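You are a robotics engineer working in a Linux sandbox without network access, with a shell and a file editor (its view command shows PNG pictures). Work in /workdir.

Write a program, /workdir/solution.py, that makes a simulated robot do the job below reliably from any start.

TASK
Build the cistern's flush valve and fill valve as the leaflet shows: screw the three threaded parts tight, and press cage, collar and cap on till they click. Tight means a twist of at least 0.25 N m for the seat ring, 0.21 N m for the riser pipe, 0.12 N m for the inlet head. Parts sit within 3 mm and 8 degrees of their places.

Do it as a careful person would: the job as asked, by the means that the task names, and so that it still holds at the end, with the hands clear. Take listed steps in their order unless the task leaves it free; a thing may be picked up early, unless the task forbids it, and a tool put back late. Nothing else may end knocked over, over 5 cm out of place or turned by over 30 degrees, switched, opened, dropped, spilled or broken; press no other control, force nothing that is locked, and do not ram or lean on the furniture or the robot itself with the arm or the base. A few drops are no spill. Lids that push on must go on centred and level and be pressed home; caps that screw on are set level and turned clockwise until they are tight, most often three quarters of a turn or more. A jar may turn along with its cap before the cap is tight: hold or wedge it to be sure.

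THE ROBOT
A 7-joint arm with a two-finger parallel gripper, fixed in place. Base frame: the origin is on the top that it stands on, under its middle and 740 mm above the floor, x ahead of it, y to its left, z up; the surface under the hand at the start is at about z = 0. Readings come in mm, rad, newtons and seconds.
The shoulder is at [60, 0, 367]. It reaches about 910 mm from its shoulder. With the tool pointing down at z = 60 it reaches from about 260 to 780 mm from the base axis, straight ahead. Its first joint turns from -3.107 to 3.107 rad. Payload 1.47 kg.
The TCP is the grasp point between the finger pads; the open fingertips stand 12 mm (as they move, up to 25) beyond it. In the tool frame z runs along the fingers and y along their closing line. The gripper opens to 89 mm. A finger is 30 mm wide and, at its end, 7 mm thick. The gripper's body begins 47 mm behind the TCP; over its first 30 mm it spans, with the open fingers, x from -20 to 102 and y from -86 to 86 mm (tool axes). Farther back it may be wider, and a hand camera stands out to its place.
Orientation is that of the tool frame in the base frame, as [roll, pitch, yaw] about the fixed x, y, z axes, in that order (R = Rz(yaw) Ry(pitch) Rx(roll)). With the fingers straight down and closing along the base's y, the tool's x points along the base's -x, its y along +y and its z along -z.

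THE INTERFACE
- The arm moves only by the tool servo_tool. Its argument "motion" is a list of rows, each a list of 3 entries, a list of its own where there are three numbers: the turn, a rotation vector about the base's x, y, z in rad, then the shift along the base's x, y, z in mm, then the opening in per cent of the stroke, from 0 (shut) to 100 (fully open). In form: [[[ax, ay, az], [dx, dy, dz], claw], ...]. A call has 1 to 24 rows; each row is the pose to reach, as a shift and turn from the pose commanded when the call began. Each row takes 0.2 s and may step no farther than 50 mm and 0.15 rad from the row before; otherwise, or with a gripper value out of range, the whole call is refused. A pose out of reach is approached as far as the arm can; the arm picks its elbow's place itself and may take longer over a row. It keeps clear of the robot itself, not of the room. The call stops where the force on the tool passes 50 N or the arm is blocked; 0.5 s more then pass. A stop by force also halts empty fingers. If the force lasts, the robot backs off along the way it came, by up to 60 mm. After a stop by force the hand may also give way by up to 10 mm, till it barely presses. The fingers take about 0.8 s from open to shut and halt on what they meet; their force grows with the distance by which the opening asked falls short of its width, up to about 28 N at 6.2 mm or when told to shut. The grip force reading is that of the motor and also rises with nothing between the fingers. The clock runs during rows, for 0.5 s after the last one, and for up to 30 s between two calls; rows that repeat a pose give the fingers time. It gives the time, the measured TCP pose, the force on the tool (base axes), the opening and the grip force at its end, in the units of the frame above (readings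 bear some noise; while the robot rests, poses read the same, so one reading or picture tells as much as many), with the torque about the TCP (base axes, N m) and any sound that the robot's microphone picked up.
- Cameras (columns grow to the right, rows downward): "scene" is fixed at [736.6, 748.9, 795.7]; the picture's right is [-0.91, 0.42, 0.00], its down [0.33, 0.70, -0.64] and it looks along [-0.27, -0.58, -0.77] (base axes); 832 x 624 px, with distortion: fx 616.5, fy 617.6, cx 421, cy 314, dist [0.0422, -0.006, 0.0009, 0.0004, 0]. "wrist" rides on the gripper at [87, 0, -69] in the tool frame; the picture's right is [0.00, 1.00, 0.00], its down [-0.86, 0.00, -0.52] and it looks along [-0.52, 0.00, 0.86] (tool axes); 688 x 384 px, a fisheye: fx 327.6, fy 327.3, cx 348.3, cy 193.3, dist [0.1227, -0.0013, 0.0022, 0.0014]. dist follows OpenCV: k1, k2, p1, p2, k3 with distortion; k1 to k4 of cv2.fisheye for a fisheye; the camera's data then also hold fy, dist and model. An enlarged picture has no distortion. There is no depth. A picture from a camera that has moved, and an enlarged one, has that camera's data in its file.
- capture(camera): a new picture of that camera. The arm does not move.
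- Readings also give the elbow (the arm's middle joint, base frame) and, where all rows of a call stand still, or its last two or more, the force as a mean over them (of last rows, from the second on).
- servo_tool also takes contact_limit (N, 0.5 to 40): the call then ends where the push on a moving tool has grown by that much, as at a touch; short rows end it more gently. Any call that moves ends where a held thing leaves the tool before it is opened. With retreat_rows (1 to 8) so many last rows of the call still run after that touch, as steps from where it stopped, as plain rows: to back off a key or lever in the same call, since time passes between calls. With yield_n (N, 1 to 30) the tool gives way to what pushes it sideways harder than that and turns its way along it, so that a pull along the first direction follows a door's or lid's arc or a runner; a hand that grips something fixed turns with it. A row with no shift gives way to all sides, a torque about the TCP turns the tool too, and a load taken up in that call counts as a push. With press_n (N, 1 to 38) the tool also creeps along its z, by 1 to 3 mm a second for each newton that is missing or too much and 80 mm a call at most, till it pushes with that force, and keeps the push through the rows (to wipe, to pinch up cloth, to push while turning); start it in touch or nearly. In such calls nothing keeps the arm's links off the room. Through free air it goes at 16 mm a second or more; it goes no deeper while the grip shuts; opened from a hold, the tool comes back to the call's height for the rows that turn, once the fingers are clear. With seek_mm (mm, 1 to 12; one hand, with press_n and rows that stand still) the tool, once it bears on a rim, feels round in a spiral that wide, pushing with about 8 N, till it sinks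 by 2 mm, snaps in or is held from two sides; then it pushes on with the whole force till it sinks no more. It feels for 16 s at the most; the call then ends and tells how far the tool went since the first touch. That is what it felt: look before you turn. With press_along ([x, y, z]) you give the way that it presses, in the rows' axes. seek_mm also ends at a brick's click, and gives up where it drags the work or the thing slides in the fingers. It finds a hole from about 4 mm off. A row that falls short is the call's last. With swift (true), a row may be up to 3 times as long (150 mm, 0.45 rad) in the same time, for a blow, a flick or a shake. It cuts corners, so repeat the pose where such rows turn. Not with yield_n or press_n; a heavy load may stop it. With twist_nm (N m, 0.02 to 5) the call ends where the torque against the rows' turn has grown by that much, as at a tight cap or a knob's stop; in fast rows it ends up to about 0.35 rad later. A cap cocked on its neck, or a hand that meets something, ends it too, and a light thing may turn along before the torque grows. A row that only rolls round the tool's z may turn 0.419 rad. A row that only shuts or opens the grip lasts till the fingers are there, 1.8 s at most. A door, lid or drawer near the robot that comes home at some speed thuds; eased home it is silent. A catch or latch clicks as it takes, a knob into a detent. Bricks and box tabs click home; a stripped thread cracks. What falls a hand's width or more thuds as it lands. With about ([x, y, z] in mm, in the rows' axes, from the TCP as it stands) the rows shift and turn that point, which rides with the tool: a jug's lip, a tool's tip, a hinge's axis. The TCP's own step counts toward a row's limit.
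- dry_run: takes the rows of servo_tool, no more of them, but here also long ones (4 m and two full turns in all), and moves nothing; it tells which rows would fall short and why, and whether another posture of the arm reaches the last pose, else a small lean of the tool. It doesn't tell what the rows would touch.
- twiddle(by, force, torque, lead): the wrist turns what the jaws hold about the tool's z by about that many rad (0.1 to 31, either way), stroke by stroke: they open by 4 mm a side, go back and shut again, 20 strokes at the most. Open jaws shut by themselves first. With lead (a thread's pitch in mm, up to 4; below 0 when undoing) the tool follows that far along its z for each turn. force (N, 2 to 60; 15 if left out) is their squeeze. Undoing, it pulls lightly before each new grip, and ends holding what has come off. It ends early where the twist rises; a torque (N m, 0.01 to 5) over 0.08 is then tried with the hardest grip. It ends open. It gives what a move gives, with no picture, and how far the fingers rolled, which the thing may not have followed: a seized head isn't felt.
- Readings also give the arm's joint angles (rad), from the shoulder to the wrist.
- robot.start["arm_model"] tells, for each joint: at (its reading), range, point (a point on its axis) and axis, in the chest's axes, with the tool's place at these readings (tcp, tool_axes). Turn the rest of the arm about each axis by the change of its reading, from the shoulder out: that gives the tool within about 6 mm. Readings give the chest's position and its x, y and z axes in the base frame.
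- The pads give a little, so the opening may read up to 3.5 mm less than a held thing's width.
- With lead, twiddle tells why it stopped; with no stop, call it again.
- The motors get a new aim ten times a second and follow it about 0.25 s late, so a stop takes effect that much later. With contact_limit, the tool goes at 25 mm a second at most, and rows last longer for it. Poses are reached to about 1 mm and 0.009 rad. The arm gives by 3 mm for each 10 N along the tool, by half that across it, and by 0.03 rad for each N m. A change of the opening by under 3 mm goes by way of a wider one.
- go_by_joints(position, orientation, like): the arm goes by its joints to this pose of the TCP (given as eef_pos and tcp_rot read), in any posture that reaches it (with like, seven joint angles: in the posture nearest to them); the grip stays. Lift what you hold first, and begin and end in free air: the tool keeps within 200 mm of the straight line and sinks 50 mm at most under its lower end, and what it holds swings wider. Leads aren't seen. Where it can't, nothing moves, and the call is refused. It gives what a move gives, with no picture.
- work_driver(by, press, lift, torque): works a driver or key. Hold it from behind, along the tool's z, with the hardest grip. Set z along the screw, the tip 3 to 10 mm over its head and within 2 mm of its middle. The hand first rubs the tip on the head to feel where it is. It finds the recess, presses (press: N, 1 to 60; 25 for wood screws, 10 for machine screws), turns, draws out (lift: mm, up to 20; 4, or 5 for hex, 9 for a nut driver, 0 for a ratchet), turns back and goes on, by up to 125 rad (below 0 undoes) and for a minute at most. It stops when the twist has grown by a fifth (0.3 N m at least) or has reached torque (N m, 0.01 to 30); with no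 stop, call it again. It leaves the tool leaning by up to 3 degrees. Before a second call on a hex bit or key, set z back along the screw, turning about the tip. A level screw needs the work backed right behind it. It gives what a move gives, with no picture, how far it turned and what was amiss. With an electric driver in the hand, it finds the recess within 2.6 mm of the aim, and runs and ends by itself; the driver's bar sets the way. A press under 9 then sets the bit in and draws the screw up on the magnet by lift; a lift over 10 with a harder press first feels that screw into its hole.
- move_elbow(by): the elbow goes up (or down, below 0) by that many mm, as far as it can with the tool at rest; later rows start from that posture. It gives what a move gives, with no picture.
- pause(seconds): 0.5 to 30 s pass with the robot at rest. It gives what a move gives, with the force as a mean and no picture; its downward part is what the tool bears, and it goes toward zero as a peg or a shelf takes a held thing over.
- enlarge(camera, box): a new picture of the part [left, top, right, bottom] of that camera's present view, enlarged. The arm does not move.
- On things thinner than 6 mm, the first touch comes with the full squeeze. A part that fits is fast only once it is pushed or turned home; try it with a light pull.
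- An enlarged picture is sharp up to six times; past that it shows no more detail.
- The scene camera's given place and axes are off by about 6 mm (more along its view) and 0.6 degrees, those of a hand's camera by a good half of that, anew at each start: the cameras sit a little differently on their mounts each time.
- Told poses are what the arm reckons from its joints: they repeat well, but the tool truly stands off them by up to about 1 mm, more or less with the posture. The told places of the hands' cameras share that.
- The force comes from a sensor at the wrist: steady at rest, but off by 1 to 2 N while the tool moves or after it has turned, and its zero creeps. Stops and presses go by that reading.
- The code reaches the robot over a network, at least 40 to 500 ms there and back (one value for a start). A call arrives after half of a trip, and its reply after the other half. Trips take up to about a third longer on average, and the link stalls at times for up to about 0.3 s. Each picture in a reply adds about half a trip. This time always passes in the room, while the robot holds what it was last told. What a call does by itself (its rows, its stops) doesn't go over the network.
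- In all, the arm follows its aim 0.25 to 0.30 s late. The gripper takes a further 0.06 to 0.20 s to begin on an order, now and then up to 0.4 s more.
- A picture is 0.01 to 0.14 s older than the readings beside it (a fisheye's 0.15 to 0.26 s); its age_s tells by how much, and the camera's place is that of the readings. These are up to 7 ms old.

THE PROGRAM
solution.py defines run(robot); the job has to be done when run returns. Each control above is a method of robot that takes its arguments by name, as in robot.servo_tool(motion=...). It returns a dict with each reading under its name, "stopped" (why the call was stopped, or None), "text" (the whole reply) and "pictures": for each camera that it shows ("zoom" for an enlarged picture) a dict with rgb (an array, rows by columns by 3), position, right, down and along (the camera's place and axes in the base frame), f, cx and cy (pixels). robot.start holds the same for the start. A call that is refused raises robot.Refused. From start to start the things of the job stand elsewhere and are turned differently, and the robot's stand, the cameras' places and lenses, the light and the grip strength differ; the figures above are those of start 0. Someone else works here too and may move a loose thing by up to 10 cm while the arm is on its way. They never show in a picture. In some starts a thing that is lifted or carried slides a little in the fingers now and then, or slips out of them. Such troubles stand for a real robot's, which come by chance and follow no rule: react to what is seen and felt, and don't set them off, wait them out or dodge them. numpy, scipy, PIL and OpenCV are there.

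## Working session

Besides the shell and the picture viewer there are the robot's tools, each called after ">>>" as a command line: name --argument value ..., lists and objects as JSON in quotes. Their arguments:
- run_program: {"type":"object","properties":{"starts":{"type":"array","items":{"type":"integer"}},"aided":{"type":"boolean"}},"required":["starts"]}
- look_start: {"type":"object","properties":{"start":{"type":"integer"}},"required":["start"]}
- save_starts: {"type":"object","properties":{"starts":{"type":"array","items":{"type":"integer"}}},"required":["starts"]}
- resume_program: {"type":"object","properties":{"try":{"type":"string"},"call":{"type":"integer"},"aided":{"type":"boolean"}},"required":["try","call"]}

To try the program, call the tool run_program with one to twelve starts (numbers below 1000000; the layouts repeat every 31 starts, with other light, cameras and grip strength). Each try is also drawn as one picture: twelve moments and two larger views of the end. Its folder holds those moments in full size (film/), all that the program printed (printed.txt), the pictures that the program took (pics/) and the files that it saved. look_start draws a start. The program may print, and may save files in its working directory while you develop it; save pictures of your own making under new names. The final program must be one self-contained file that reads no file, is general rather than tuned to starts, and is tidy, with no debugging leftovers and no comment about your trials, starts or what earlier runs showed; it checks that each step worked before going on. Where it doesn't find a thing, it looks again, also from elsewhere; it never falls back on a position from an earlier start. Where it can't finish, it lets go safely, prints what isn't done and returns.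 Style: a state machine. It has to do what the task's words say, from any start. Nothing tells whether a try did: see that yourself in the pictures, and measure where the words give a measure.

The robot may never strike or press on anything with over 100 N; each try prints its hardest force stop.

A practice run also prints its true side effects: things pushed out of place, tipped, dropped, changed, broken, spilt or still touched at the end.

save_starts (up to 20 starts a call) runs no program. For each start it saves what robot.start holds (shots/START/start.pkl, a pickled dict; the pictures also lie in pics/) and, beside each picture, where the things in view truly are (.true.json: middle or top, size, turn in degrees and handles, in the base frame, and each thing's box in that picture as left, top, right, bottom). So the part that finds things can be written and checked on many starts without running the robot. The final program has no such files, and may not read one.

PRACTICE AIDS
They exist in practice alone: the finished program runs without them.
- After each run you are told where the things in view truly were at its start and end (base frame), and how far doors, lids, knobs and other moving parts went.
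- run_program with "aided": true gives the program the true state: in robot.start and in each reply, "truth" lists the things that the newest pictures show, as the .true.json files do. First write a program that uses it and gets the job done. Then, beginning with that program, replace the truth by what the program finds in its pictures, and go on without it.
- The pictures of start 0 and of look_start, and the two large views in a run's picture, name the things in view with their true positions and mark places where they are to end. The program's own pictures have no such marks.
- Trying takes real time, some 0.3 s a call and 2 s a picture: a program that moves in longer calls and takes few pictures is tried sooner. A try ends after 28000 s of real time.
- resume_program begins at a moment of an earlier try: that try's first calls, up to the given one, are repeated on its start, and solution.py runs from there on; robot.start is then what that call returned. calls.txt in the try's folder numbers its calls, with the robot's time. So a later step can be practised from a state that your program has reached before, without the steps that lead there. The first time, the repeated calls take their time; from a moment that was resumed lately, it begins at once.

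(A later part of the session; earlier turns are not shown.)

>>> run_program --starts '[253,261,262,234,236,237,239,240,242,244,246]'

```text
start 253: the program ran to its end; ended at 993 s after 659 calls; force stops 0; side effects: none; picture: runs/051_start253/film.png
truly, at the start (base frame, mm): outlet gasket middle [696.0, 267.0, 4.0], turned -169.0 degrees; flush seal middle [558.0, 227.0, 4.0], turned 23.0 degrees; overflow tube middle [305.0, 20.0, 75.0], turned -102.0 degrees; flush float middle [713.0, 98.0, 13.0], turned 70.0 degrees; inlet washer middle [384.0, 227.0, 4.0], turned 87.0 degrees; fill float middle [235.0, -227.0, 22.0], turned -43.0 degrees; inlet filter middle [190.0, -264.0, 15.0], turned 131.0 degrees; diaphragm middle [358.0, 88.0, 8.0], turned -40.0 degrees; seat ring middle [482.0, 272.0, 14.0], turned 152.0 degrees; guide cage middle [619.0, 132.0, 47.0], turned -28.0 degrees; overflow collar middle [796.0, 251.0, 14.0], turned -16.0 degrees; riser pipe middle [368.0, -168.0, 81.0], turned -134.0 degrees; inlet head middle [252.0, -149.0, 19.0], turned 168.0 degrees; head cap middle [208.0, -45.0, 11.0], turned -42.0 degrees; peg block middle [368.0, -168.0, 20.0], turned -134.0 degrees
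truly, at the end (base frame, mm): outlet gasket middle [484.0, 88.0, 34.0], turned 165.0 degrees; overflow tube middle [485.0, 88.0, 128.0], turned -95.0 degrees; inlet washer middle [404.0, 7.0, 34.0], turned 58.0 degrees; fill float middle [403.0, 8.0, 116.0], turned 10.0 degrees; seat ring middle [484.0, 88.0, 52.0], turned -166.0 degrees; guide cage middle [484.0, 88.0, 103.0], turned -30.0 degrees; overflow collar middle [485.0, 88.0, 207.0], turned -20.0 degrees; riser pipe middle [403.0, 7.0, 105.0], turned -45.0 degrees; inlet head middle [403.0, 7.0, 176.0], turned -78.0 degrees; head cap middle [403.0, 7.0, 197.0], turned -24.0 degrees; peg block middle [368.0, -168.0, 20.0], turned -134.0 degrees
The outlet gasket is in place.
The inlet washer is in place.
The seat ring is in place.
The riser pipe is in place.
The flush seal is in place.
The fill float is in place.
The overflow tube is in place.
The inlet filter is in place.
The flush float is in place.
The inlet head is in place.
The guide cage is in place.
The diaphragm is in place.
The overflow collar is in place.
The head cap is in place.
Both valves are built.

start 261: the program ran to its end; ended at 1127 s after 626 calls; force stops 0; side effects: none; picture: runs/051_start261/film.png
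truly, at the start (base frame, mm): outlet gasket middle [541.0, 18.0, 4.0], turned 140.0 degrees; flush seal middle [605.0, 215.0, 4.0], turned -149.0 degrees; overflow tube middle [148.0, -344.0, 16.0], turned -39.0 degrees; flush float middle [465.0, 365.0, 13.0], turned -130.0 degrees; inlet washer middle [192.0, 75.0, 4.0], turned -15.0 degrees; fill float middle [466.0, -25.0, 22.0], turned -123.0 degrees; inlet filter middle [253.0, -82.0, 15.0], turned 2.0 degrees; diaphragm middle [214.0, -353.0, 8.0], turned 2.0 degrees; seat ring middle [347.0, 212.0, 14.0], turned 26.0 degrees; guide cage middle [595.0, 422.0, 47.0], turned -6.0 degrees; overflow collar middle [629.0, 330.0, 14.0], turned 102.0 degrees; riser pipe middle [256.0, -183.0, 81.0], turned -125.0 degrees; inlet head middle [374.0, -197.0, 19.0], turned 73.0 degrees; head cap middle [372.0, -81.0, 11.0], turned 170.0 degrees; leaflet middle [602.0, -183.0, 133.0], turned -131.0 degrees
truly, at the end (base frame, mm): outlet gasket middle [449.0, 124.0, 34.0], turned 151.0 degrees; overflow tube middle [450.0, 124.0, 128.0], turned 138.0 degrees; inlet washer middle [367.0, 43.0, 34.0], turned -41.0 degrees; fill float middle [367.0, 43.0, 116.0], turned -112.0 degrees; seat ring middle [449.0, 124.0, 52.0], turned 67.0 degrees; guide cage middle [449.0, 124.0, 103.0], turned -27.0 degrees; overflow collar middle [450.0, 124.0, 207.0], turned 89.0 degrees; riser pipe middle [368.0, 42.0, 105.0], turned -14.0 degrees; inlet head middle [368.0, 42.0, 176.0], turned 142.0 degrees; head cap middle [368.0, 42.0, 197.0], turned -167.0 degrees; peg block middle [256.0, -183.0, 20.0], turned -125.0 degrees
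The outlet gasket is in place.
The inlet washer is in place.
The seat ring is in place.
The riser pipe is in place.
The flush seal is in place.
The fill float is in place.
The overflow tube is in place.
The inlet filter is in place.
The flush float is in place.
The inlet head is in place.
The guide cage is in place.
The diaphragm is in place.
The overflow collar is in place.
The head cap is in place.
Both valves are built.

start 262: the program ran to its end; ended at 1333 s after 717 calls; force stops 0; side effects: none; picture: runs/051_start262/film.png
truly, at the start (base frame, mm): outlet gasket middle [355.0, 157.0, 4.0], turned -164.0 degrees; flush seal middle [545.0, 20.0, 4.0], turned -148.0 degrees; overflow tube middle [399.0, -236.0, 75.0], turned -160.0 degrees; flush float middle [497.0, 283.0, 13.0], turned -122.0 degrees; inlet washer middle [295.0, 47.0, 4.0], turned -59.0 degrees; fill float middle [230.0, 118.0, 22.0], turned -140.0 degrees; inlet filter middle [262.0, -29.0, 15.0], turned -124.0 degrees; diaphragm middle [244.0, -135.0, 8.0], turned -47.0 degrees; seat ring middle [816.0, 146.0, 14.0], turned 93.0 degrees; guide cage middle [736.0, 304.0, 47.0], turned -151.0 degrees; overflow collar middle [386.0, 322.0, 14.0], turned 72.0 degrees; riser pipe middle [270.0, -254.0, 81.0], turned -131.0 degrees; inlet head middle [410.0, -333.0, 19.0], turned 172.0 degrees; head cap middle [96.0, -168.0, 11.0], turned 17.0 degrees; peg block middle [270.0, -254.0, 20.0], turned -131.0 degrees; leaflet middle [679.0, -122.0, 133.0], turned -149.0 degrees
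truly, at the end (base frame, mm): outlet gasket middle [449.0, 52.0, 34.0], turned 175.0 degrees; flush seal middle [449.0, 53.0, 59.0], turned -143.0 degrees; overflow tube middle [450.0, 54.0, 128.0], turned -118.0 degrees; inlet washer middle [368.0, -29.0, 34.0], turned -81.0 degrees; fill float middle [368.0, -28.0, 116.0], turned 178.0 degrees; seat ring middle [449.0, 53.0, 52.0], turned 150.0 degrees; guide cage middle [449.0, 53.0, 103.0], turned -167.0 degrees; overflow collar middle [450.0, 54.0, 207.0], turned 35.0 degrees; riser pipe middle [368.0, -28.0, 105.0], turned -27.0 degrees; inlet head middle [368.0, -28.0, 176.0], turned -75.0 degrees; head cap middle [368.0, -28.0, 197.0], turned 86.0 degrees
The outlet gasket is in place.
The inlet washer is in place.
The seat ring is in place.
The riser pipe is in place.
The flush seal is in place.
The fill float is in place.
The overflow tube is in place.
The inlet filter is in place.
The flush float is in place.
The inlet head is in place.
The guide cage is in place.
The diaphragm is in place.
The overflow collar is in place.
The head cap is in place.
Both valves are built.

start 234: the program ran to its end; ended at 915 s after 635 calls; force stops 0; side effects: none; picture: runs/051_start234/film.png
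truly, at the start (base frame, mm): outlet gasket middle [145.0, 465.0, 4.0], turned 50.0 degrees; flush seal middle [368.0, 681.0, 4.0], turned 153.0 degrees; overflow tube middle [397.0, 241.0, 75.0], turned -50.0 degrees; flush float middle [418.0, 432.0, 13.0], turned -150.0 degrees; inlet washer middle [233.0, 57.0, 4.0], turned -61.0 degrees; fill float middle [88.0, 273.0, 22.0], turned 85.0 degrees; inlet filter middle [446.0, 94.0, 15.0], turned 21.0 degrees; diaphragm middle [155.0, 192.0, 8.0], turned 8.0 degrees; seat ring middle [173.0, 679.0, 14.0], turned 78.0 degrees; guide cage middle [307.0, 602.0, 47.0], turned -85.0 degrees; overflow collar middle [37.0, 497.0, 14.0], turned -136.0 degrees; riser pipe middle [344.0, 111.0, 81.0], turned -54.0 degrees; inlet head middle [433.0, 320.0, 19.0], turned 139.0 degrees; head cap middle [447.0, -25.0, 11.0], turned 165.0 degrees; peg block middle [344.0, 111.0, 20.0], turned -54.0 degrees; leaflet middle [597.0, 422.0, 133.0], turned -88.0 degrees
truly, at the end (base frame, mm): outlet gasket middle [280.0, 455.0, 34.0], turned 35.0 degrees; flush seal middle [279.0, 456.0, 59.0], turned 124.0 degrees; overflow tube middle [280.0, 456.0, 128.0], turned -24.0 degrees; inlet washer middle [280.0, 341.0, 34.0], turned 4.0 degrees; fill float middle [280.0, 340.0, 116.0], turned 57.0 degrees; seat ring middle [280.0, 455.0, 52.0], turned 125.0 degrees; guide cage middle [280.0, 455.0, 103.0], turned -88.0 degrees; overflow collar middle [280.0, 456.0, 207.0], turned -165.0 degrees; riser pipe middle [280.0, 340.0, 105.0], turned 43.0 degrees; inlet head middle [280.0, 340.0, 176.0], turned -130.0 degrees; head cap middle [280.0, 340.0, 197.0], turned -134.0 degrees; peg block middle [344.0, 111.0, 20.0], turned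 -54.0 degrees
The outlet gasket is in place.
The inlet washer is in place.
The seat ring is in place.
The riser pipe is in place.
The flush seal is in place.
The fill float is in place.
The overflow tube is in place.
The inlet filter is in place.
The flush float is in place.
The inlet head is in place.
The guide cage is in place.
The diaphragm is in place.
The overflow collar is in place.
The head cap is in place.
Both valves are built.

start 236: the program ran to its end; ended at 857 s after 584 calls; force stops 0; side effects: none; picture: runs/051_start236/film.png
truly, at the start (base frame, mm): outlet gasket middle [483.0, 364.0, 4.0], turned -62.0 degrees; flush seal middle [562.0, 463.0, 4.0], turned 128.0 degrees; overflow tube middle [509.0, -76.0, 75.0], turned 26.0 degrees; flush float middle [657.0, 169.0, 13.0], turned -51.0 degrees; inlet washer middle [312.0, 119.0, 4.0], turned 4.0 degrees; fill float middle [574.0, -15.0, 22.0], turned 164.0 degrees; inlet filter middle [298.0, -118.0, 15.0], turned -55.0 degrees; diaphragm middle [199.0, 55.0, 8.0], turned 146.0 degrees; seat ring middle [432.0, 254.0, 14.0], turned 106.0 degrees; guide cage middle [754.0, 313.0, 47.0], turned 54.0 degrees; overflow collar middle [644.0, 48.0, 14.0], turned 139.0 degrees; riser pipe middle [388.0, -197.0, 81.0], turned -133.0 degrees; inlet head middle [286.0, -57.0, 19.0], turned 0.0 degrees; head cap middle [159.0, -249.0, 11.0], turned -37.0 degrees
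truly, at the end (base frame, mm): outlet gasket middle [520.0, 124.0, 34.0], turned -88.0 degrees; flush seal middle [520.0, 123.0, 59.0], turned 103.0 degrees; overflow tube middle [520.0, 124.0, 128.0], turned 46.0 degrees; inlet washer middle [439.0, 43.0, 34.0], turned -19.0 degrees; fill float middle [438.0, 42.0, 116.0], turned 172.0 degrees; seat ring middle [520.0, 124.0, 52.0], turned 149.0 degrees; guide cage middle [520.0, 124.0, 103.0], turned 39.0 degrees; overflow collar middle [520.0, 124.0, 207.0], turned 149.0 degrees; riser pipe middle [438.0, 42.0, 105.0], turned -35.0 degrees; inlet head middle [438.0, 42.0, 176.0], turned 96.0 degrees; head cap middle [438.0, 42.0, 197.0], turned 37.0 degrees; peg block middle [388.0, -197.0, 20.0], turned -133.0 degrees
Setback: the guide cage slipped out of the fingers.
The outlet gasket is in place.
The inlet washer is in place.
The seat ring is in place.
The riser pipe is in place.
The flush seal is in place.
The fill float is in place.
The overflow tube is in place.
The inlet filter is in place.
The flush float is in place.
The inlet head is in place.
The guide cage is in place.
The diaphragm is in place.
The overflow collar is in place.
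The head cap is in place.
Both valves are built.

start 237: the program ran to its end; ended at 981 s after 702 calls; force stops 0; side effects: none; picture: runs/051_start237/film.png
truly, at the start (base frame, mm): outlet gasket middle [480.0, -110.0, 4.0], turned -114.0 degrees; flush seal middle [722.0, -288.0, 4.0], turned -65.0 degrees; overflow tube middle [510.0, -304.0, 75.0], turned 132.0 degrees; flush float middle [719.0, -402.0, 13.0], turned -162.0 degrees; inlet washer middle [217.0, -139.0, 4.0], turned 145.0 degrees; fill float middle [224.0, -380.0, 22.0], turned 165.0 degrees; inlet filter middle [226.0, -90.0, 15.0], turned -138.0 degrees; diaphragm middle [331.0, -113.0, 8.0], turned -6.0 degrees; seat ring middle [617.0, -356.0, 14.0], turned -1.0 degrees; guide cage middle [859.0, -196.0, 47.0], turned 127.0 degrees; overflow collar middle [724.0, -67.0, 14.0], turned 65.0 degrees; riser pipe middle [179.0, -298.0, 81.0], turned 176.0 degrees; inlet head middle [126.0, -226.0, 19.0], turned -78.0 degrees; head cap middle [41.0, -239.0, 11.0], turned -89.0 degrees
truly, at the end (base frame, mm): outlet gasket middle [455.0, -230.0, 34.0], turned -130.0 degrees; overflow tube middle [456.0, -229.0, 128.0], turned 136.0 degrees; inlet washer middle [340.0, -230.0, 34.0], turned 148.0 degrees; fill float middle [340.0, -230.0, 116.0], turned -169.0 degrees; seat ring middle [455.0, -230.0, 52.0], turned 63.0 degrees; guide cage middle [455.0, -230.0, 103.0], turned 111.0 degrees; overflow collar middle [456.0, -229.0, 207.0], turned 40.0 degrees; riser pipe middle [340.0, -230.0, 105.0], turned -95.0 degrees; inlet head middle [340.0, -230.0, 176.0], turned 46.0 degrees; head cap middle [340.0, -230.0, 197.0], turned -34.0 degrees; peg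 block middle [179.0, -298.0, 20.0], turned 176.0 degrees
Setback: the fingers did not shut on the flush seal.
The outlet gasket is in place.
The inlet washer is in place.
The seat ring is in place.
The riser pipe is in place.
The flush seal is in place.
The fill float is in place.
The overflow tube is in place.
The inlet filter is in place.
The flush float is in place.
The inlet head is in place.
The guide cage is in place.
The diaphragm is in place.
The overflow collar is in place.
The head cap is in place.
Both valves are built.

start 239: the program ran to its end; ended at 894 s after 659 calls; force stops 0; side effects: none; picture: runs/051_start239/film.png
truly, at the start (base frame, mm): outlet gasket middle [667.0, 435.0, 4.0], turned 128.0 degrees; flush seal middle [295.0, 288.0, 4.0], turned 95.0 degrees; overflow tube middle [155.0, -291.0, 75.0], turned 64.0 degrees; flush float middle [509.0, 157.0, 13.0], turned -145.0 degrees; inlet washer middle [442.0, -96.0, 4.0], turned 149.0 degrees; fill float middle [176.0, -15.0, 22.0], turned 151.0 degrees; inlet filter middle [297.0, -98.0, 15.0], turned -24.0 degrees; diaphragm middle [368.0, -102.0, 8.0], turned 115.0 degrees; seat ring middle [725.0, 357.0, 14.0], turned 28.0 degrees; guide cage middle [743.0, 241.0, 47.0], turned -175.0 degrees; overflow collar middle [648.0, 89.0, 14.0], turned -172.0 degrees; riser pipe middle [205.0, -167.0, 81.0], turned -126.0 degrees; inlet head middle [256.0, 118.0, 19.0], turned 74.0 degrees; head cap middle [35.0, -220.0, 11.0], turned 155.0 degrees; leaflet middle [580.0, -201.0, 133.0], turned -133.0 degrees; peg block middle [205.0, -167.0, 20.0], turned -126.0 degrees
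truly, at the end (base frame, mm): outlet gasket middle [414.0, 88.0, 34.0], turned 106.0 degrees; overflow tube middle [414.0, 88.0, 128.0], turned 150.0 degrees; inlet washer middle [333.0, 7.0, 34.0], turned 162.0 degrees; fill float middle [332.0, 7.0, 116.0], turned 159.0 degrees; seat ring middle [414.0, 88.0, 52.0], turned 76.0 degrees; guide cage middle [414.0, 88.0, 103.0], turned 180.0 degrees; overflow collar middle [414.0, 88.0, 207.0], turned -166.0 degrees; riser pipe middle [332.0, 7.0, 105.0], turned -16.0 degrees; inlet head middle [332.0, 7.0, 176.0], turned 119.0 degrees; head cap middle [332.0, 7.0, 197.0], turned -108.0 degrees; peg block middle [205.0, -167.0, 20.0], turned -126.0 degrees
The outlet gasket is in place.
The inlet washer is in place.
The seat ring is in place.
The riser pipe is in place.
The flush seal is in place.
The fill float is in place.
The overflow tube is in place.
The inlet filter is in place.
The flush float is in place.
The inlet head is in place.
The guide cage is in place.
The diaphragm is in place.
The overflow collar is in place.
The head cap is in place.
Both valves are built.

start 240: the program ran to its end; ended at 890 s after 581 calls; force stops 0; side effects: none; picture: runs/051_start240/film.png
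truly, at the start (base frame, mm): outlet gasket middle [704.0, 302.0, 4.0], turned -1.0 degrees; flush seal middle [539.0, 445.0, 4.0], turned 58.0 degrees; overflow tube middle [421.0, -215.0, 75.0], turned -159.0 degrees; flush float middle [582.0, 19.0, 13.0], turned -46.0 degrees; inlet washer middle [478.0, -94.0, 4.0], turned -87.0 degrees; fill float middle [353.0, 177.0, 22.0], turned 165.0 degrees; inlet filter middle [255.0, -146.0, 15.0], turned 139.0 degrees; diaphragm middle [230.0, -408.0, 8.0], turned 22.0 degrees; seat ring middle [617.0, 118.0, 14.0], turned -82.0 degrees; guide cage middle [523.0, 223.0, 47.0], turned 172.0 degrees; overflow collar middle [762.0, 387.0, 14.0], turned 163.0 degrees; riser pipe middle [287.0, -211.0, 81.0], turned -123.0 degrees; inlet head middle [441.0, -311.0, 19.0], turned -31.0 degrees; head cap middle [408.0, -122.0, 11.0], turned 69.0 degrees; leaflet middle [711.0, -182.0, 133.0], turned -135.0 degrees; peg block middle [287.0, -211.0, 20.0], turned -123.0 degrees
truly, at the end (base frame, mm): outlet gasket middle [484.0, 88.0, 34.0], turned -14.0 degrees; overflow tube middle [485.0, 89.0, 128.0], turned -116.0 degrees; inlet washer middle [404.0, 7.0, 34.0], turned -76.0 degrees; fill float middle [404.0, 7.0, 116.0], turned 134.0 degrees; seat ring middle [484.0, 88.0, 52.0], turned -22.0 degrees; guide cage middle [484.0, 88.0, 103.0], turned 154.0 degrees; overflow collar middle [485.0, 89.0, 207.0], turned 146.0 degrees; riser pipe middle [403.0, 7.0, 105.0], turned -22.0 degrees; inlet head middle [403.0, 7.0, 176.0], turned 160.0 degrees; head cap middle [403.0, 7.0, 197.0], turned 89.0 degrees; peg block middle [287.0, -210.0, 20.0], turned -123.0 degrees
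The outlet gasket is in place.
The inlet washer is in place.
The seat ring is in place.
The riser pipe is in place.
The flush seal is in place.
The fill float is in place.
The overflow tube is in place.
The inlet filter is in place.
The flush float is in place.
The inlet head is in place.
The guide cage is in place.
Setback: the diaphragm slipped out of the fingers.
The diaphragm is in place.
The overflow collar is in place.
The head cap is in place.
Both valves are built.

start 242: the program ran to its end; ended at 939 s after 660 calls; force stops 0; side effects: none; picture: runs/051_start242/film.png
truly, at the start (base frame, mm): outlet gasket middle [743.0, 292.0, 4.0], turned 99.0 degrees; flush seal middle [700.0, 443.0, 4.0], turned -117.0 degrees; overflow tube middle [624.0, 57.0, 75.0], turned -62.0 degrees; flush float middle [485.0, 17.0, 13.0], turned -47.0 degrees; inlet washer middle [282.0, 164.0, 4.0], turned 162.0 degrees; fill float middle [177.0, -258.0, 22.0], turned -23.0 degrees; inlet filter middle [351.0, -16.0, 15.0], turned 169.0 degrees; diaphragm middle [351.0, 111.0, 8.0], turned 153.0 degrees; seat ring middle [405.0, 279.0, 14.0], turned -64.0 degrees; guide cage middle [641.0, 360.0, 47.0], turned -24.0 degrees; overflow collar middle [658.0, 574.0, 14.0], turned -27.0 degrees; riser pipe middle [253.0, 11.0, 81.0], turned -142.0 degrees; inlet head middle [390.0, -65.0, 19.0], turned -134.0 degrees; head cap middle [365.0, -139.0, 11.0], turned 92.0 degrees; peg block middle [253.0, 11.0, 20.0], turned -142.0 degrees
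truly, at the end (base frame, mm): outlet gasket middle [556.0, 230.0, 34.0], turned 101.0 degrees; flush seal middle [555.0, 230.0, 59.0], turned 139.0 degrees; overflow tube middle [556.0, 230.0, 128.0], turned -43.0 degrees; inlet washer middle [474.0, 149.0, 34.0], turned 141.0 degrees; fill float middle [474.0, 149.0, 116.0], turned 54.0 degrees; seat ring middle [555.0, 230.0, 52.0], turned -21.0 degrees; guide cage middle [555.0, 230.0, 103.0], turned -28.0 degrees; overflow collar middle [556.0, 230.0, 207.0], turned -45.0 degrees; riser pipe middle [474.0, 148.0, 105.0], turned -67.0 degrees; inlet head middle [474.0, 148.0, 176.0], turned -58.0 degrees; head cap middle [474.0, 148.0, 197.0], turned 136.0 degrees; peg block middle [253.0, 11.0, 20.0], turned -142.0 degrees
Setback: the fingers did not shut on the flush seal.
The outlet gasket is in place.
The inlet washer is in place.
The seat ring is in place.
The riser pipe is in place.
Setback: the flush seal slipped out of the fingers.
The flush seal is in place.
The fill float is in place.
The overflow tube is in place.
The inlet filter is in place.
The flush float is in place.
The inlet head is in place.
The guide cage is in place.
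The diaphragm is in place.
The overflow collar is in place.
The head cap is in place.
Both valves are built.

start 244: the program ran to its end; ended at 880 s after 636 calls; force stops 0; side effects: none; picture: runs/051_start244/film.png
truly, at the start (base frame, mm): outlet gasket middle [423.0, 262.0, 4.0], turned -146.0 degrees; flush seal middle [511.0, 314.0, 4.0], turned 81.0 degrees; overflow tube middle [571.0, 44.0, 75.0], turned -144.0 degrees; flush float middle [634.0, 81.0, 13.0], turned -159.0 degrees; inlet washer middle [504.0, -84.0, 4.0], turned 95.0 degrees; fill float middle [341.0, -30.0, 22.0], turned 10.0 degrees; inlet filter middle [387.0, -225.0, 15.0], turned 11.0 degrees; diaphragm middle [304.0, 102.0, 8.0], turned 71.0 degrees; seat ring middle [668.0, 399.0, 14.0], turned 143.0 degrees; guide cage middle [620.0, 230.0, 47.0], turned 14.0 degrees; overflow collar middle [850.0, 234.0, 14.0], turned -101.0 degrees; riser pipe middle [343.0, -178.0, 81.0], turned -138.0 degrees; inlet head middle [404.0, -303.0, 19.0], turned -47.0 degrees
truly, at the end (base frame, mm): outlet gasket middle [520.0, 124.0, 34.0], turned -167.0 degrees; flush seal middle [520.0, 124.0, 59.0], turned 62.0 degrees; overflow tube middle [520.0, 123.0, 128.0], turned -134.0 degrees; inlet washer middle [438.0, 43.0, 34.0], turned 109.0 degrees; fill float middle [439.0, 42.0, 116.0], turned 23.0 degrees; seat ring middle [520.0, 124.0, 52.0], turned -174.0 degrees; guide cage middle [520.0, 124.0, 103.0], turned 6.0 degrees; overflow collar middle [520.0, 123.0, 207.0], turned -103.0 degrees; riser pipe middle [438.0, 42.0, 105.0], turned -37.0 degrees; inlet head middle [438.0, 42.0, 176.0], turned 167.0 degrees; head cap middle [438.0, 42.0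, 197.0], turned 71.0 degrees; peg block middle [343.0, -178.0, 20.0], turned -138.0 degrees
The outlet gasket is in place.
The inlet washer is in place.
The seat ring is in place.
The riser pipe is in place.
The flush seal is in place.
The fill float is in place.
The overflow tube is in place.
The inlet filter is in place.
The flush float is in place.
The inlet head is in place.
The guide cage is in place.
The diaphragm is in place.
The overflow collar is in place.
The head cap is in place.
Both valves are built.

start 246: the program ran to its end; ended at 902 s after 645 calls; force stops 0; side effects: none; picture: runs/051_start246/film.png
truly, at the start (base frame, mm): outlet gasket middle [691.0, 268.0, 4.0], turned 26.0 degrees; flush seal middle [600.0, 195.0, 4.0], turned -15.0 degrees; overflow tube middle [447.0, -285.0, 16.0], turned -149.0 degrees; flush float middle [790.0, 218.0, 13.0], turned 60.0 degrees; inlet washer middle [555.0, 1.0, 4.0], turned -3.0 degrees; fill float middle [265.0, 75.0, 22.0], turned 44.0 degrees; inlet filter middle [477.0, -18.0, 15.0], turned 41.0 degrees; diaphragm middle [177.0, -263.0, 8.0], turned -126.0 degrees; seat ring middle [490.0, 357.0, 14.0], turned 140.0 degrees; guide cage middle [412.0, 239.0, 47.0], turned 49.0 degrees; overflow collar middle [754.0, 152.0, 14.0], turned -137.0 degrees; riser pipe middle [317.0, -212.0, 81.0], turned -144.0 degrees; inlet head middle [465.0, -127.0, 19.0], turned 43.0 degrees; head cap middle [203.0, -128.0, 11.0], turned -66.0 degrees
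truly, at the end (base frame, mm): outlet gasket middle [485.0, 89.0, 34.0], turned 14.0 degrees; flush seal middle [485.0, 88.0, 59.0], turned -22.0 degrees; overflow tube middle [485.0, 88.0, 128.0], turned -49.0 degrees; inlet washer middle [404.0, 8.0, 34.0], turned -48.0 degrees; fill float middle [403.0, 7.0, 116.0], turned 25.0 degrees; seat ring middle [484.0, 88.0, 52.0], turned 174.0 degrees; guide cage middle [484.0, 88.0, 103.0], turned 27.0 degrees; overflow collar middle [485.0, 88.0, 207.0], turned -138.0 degrees; riser pipe middle [403.0, 7.0, 105.0], turned -43.0 degrees; inlet head middle [403.0, 7.0, 176.0], turned 136.0 degrees; head cap middle [403.0, 7.0, 197.0], turned -45.0 degrees; peg block middle [317.0, -212.0, 20.0], turned -144.0 degrees
The outlet gasket is in place.
The inlet washer is in place.
The seat ring is in place.
The riser pipe is in place.
The flush seal is in place.
The fill float is in place.
The overflow tube is in place.
The inlet filter is in place.
The flush float is in place.
The inlet head is in place.
The guide cage is in place.
The diaphragm is in place.
The overflow collar is in place.
Setback: the head cap slipped out of the fingers.
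The head cap is in place.
Both valves are built.
```

```bash
cd /workdir; cmp solution.py runs/051_start246/solution.py && echo same file; ls -d runs/05*/ | cut -c1-8 | uniq -c; ls runs/051_start246 runs/051_start246/film; head -5 runs/051_start246/calls.txt; grep -c "in place" runs/051_*/printed.txt; grep "Setback\|Not done" runs/051_*/printed.txt; sed -n '/# Pressing home and checking/,/def recover/p' solution.py
```

```text
same file
     12 runs/050
     11 runs/051
runs/051_start246:
calls.txt
film
film.png
pics
printed.txt
solution.py

runs/051_start246/film:
00_0s.png
01_25s.png
02_76s.png
03_115s.png
04_161s.png
05_228s.png
06_285s.png
07_399s.png
08_548s.png
09_677s.png
10_791s.png
11_902s.png
1 0.1 s capture
2 2.9 s capture
3 3.8 s enlarge
4 4.0 s enlarge
5 4.3 s dry_run
runs/051_start234/printed.txt:14
runs/051_start236/printed.txt:14
runs/051_start237/printed.txt:14
runs/051_start239/printed.txt:14
runs/051_start240/printed.txt:14
runs/051_start242/printed.txt:14
runs/051_start244/printed.txt:14
runs/051_start246/printed.txt:14
runs/051_start253/printed.txt:14
runs/051_start261/printed.txt:14
runs/051_start262/printed.txt:14
runs/051_start236/printed.txt:Setback: the guide cage slipped out of the fingers.
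runs/051_start237/printed.txt:Setback: the fingers did not shut on the flush seal.
runs/051_start240/printed.txt:Setback: the diaphragm slipped out of the fingers.
runs/051_start242/printed.txt:Setback: the fingers did not shut on the flush seal.
runs/051_start242/printed.txt:Setback: the flush seal slipped out of the fingers.
runs/051_start246/printed.txt:Setback: the head cap slipped out of the fingers.
    # Pressing home and checking

    @property
    def click_steps(self):
        return [step for step in STEPS if step.click and step.part in self.bench.mounted]

    @property
    def all_clicked(self):
        return self.arm.heard["snap"] - self.arm.heard["pop"] >= len(self.click_steps)

    def press(self):
        """Presses on the newest part, each time harder, and on older ones if one was heard to pop off."""
        extra = PRESS_STEPS[(self.visits[State.PRESS] - 1) % len(PRESS_STEPS)]
        self.press_on(self.step, extra)
        for step in self.click_steps:
            if step is not self.step and self.arm.heard["pop"] and not self.all_clicked:
                self.press_on(step, extra)
        return State.CHECK

    def press_on(self, step, extra):
        """Presses with both fingertips; the hand leans where the valve's top would meet its palm."""
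        arm, bench = self.arm, self.bench
        thing, depth, force = bench.mounted[step.part], tip_depth(step.straddle), max(step.click, 3) + extra
        top = bench.top_of(step.stub)
        leaning = top - thing.highest > PALM_DEPTH + depth - 6

        def touching(yaw):
            rotation = facing(yaw, -0.6 * leaning)
            return Pose(self.on_valve(step, step.rest + step.part.height) - rotation @ [15 * leaning, 0, depth], rotation)

        pose = touching(self.roomy_yaw(step, touching, step.straddle, arm.roll))
        proud = thing.highest - step.rest - step.part.height
        arm.set_claw(step.straddle)
        bench.travel(pose.shifted((top - thing.highest + proud + 15) * UP))
        arm.feel([(pose.shifted((proud + 4) * UP), 4), (pose.shifted(-(1.5 + 0.35 * force) * UP), 0.8)], force)
        self.clear_valve(step)

    def look_at_newest(self):
        """The newest part as it sits on its valve, seen from up to three sides; None if it is not there."""
        arm, bench, step = self.arm, self.bench, self.step
        best, over = None, self.on_valve(step, bench.top_of(step.stub) + 52)
        for wish in (None, -1.2, 1.2):
            if wish is not None or np.linalg.norm(arm.aim.position - over) > 12:
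                arm.set_claw(step.width + 12)
                bench.travel(bench.outlook(over, over[2], (wish or 0) + np.radians([-30, 0, 30])))
            seen = self.lookout.measure_mounted(bench.mounted[step.part])
            if seen and self.is_home(seen):
                return seen
            if seen and (not best or seen.quality > best.quality):
                best = seen
            if best and best.quality > 0.75:
                break
        return best

    def is_home(self, seen, proud=2.0):
        off = seen.middle - self.on_valve(self.step, self.step.rest + seen.shape.height / 2)
        return np.hypot(off[0], off[1]) < 2.5 and -2.5 < off[2] < proud and seen.lean < 0.1

    def is_done(self, seen):
        """A click may end a push early, so a part that has clicked but stands proud is pressed once more."""
        if self.step.click:
            return self.all_clicked and self.is_home(seen, 3.0 if self.visits[State.PRESS] > 1 else 0.8)
        return self.is_home(seen) and (self.tight or not self.step.twist)

    def check(self):
        """Goes on to the next step only if the part is seen in its place, and is tight or has clicked."""
        bench, step = self.bench, self.step
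        seen = self.look_at_newest()
        if not seen:
            bench.last_seen[step.part] = bench.mounted.pop(step.part).middle
            self.lookout.identify("wrist", Thing(step.part, self.on_valve(step, bench.top_of(step.stub)), UP, GOOD_FIT))
            raise Setback(f"the {step.part.name} is not on its valve")
        if self.is_done(seen):
            bench.mounted[step.part] = bench.home_of(step)
            print(f"The {step.part.name} is in place.")
            self.steps.pop(0)
            self.visits.clear()
            return State.DECIDE
        bench.mounted[step.part] = seen
        if step.twist:
            under_way = not self.tight and self.is_home(seen, THREAD_LENGTH + 2) and self.visits[State.SCREW] % 2
            return State.SCREW if under_way or self.is_home(seen) else State.TAKE_OFF
        return State.PRESS if self.visits[State.PRESS] < len(PRESS_STEPS) * (1 + self.visits[State.TAKE_OFF]) else State.TAKE_OFF

    # Setbacks and the end

    def recover(self):
```

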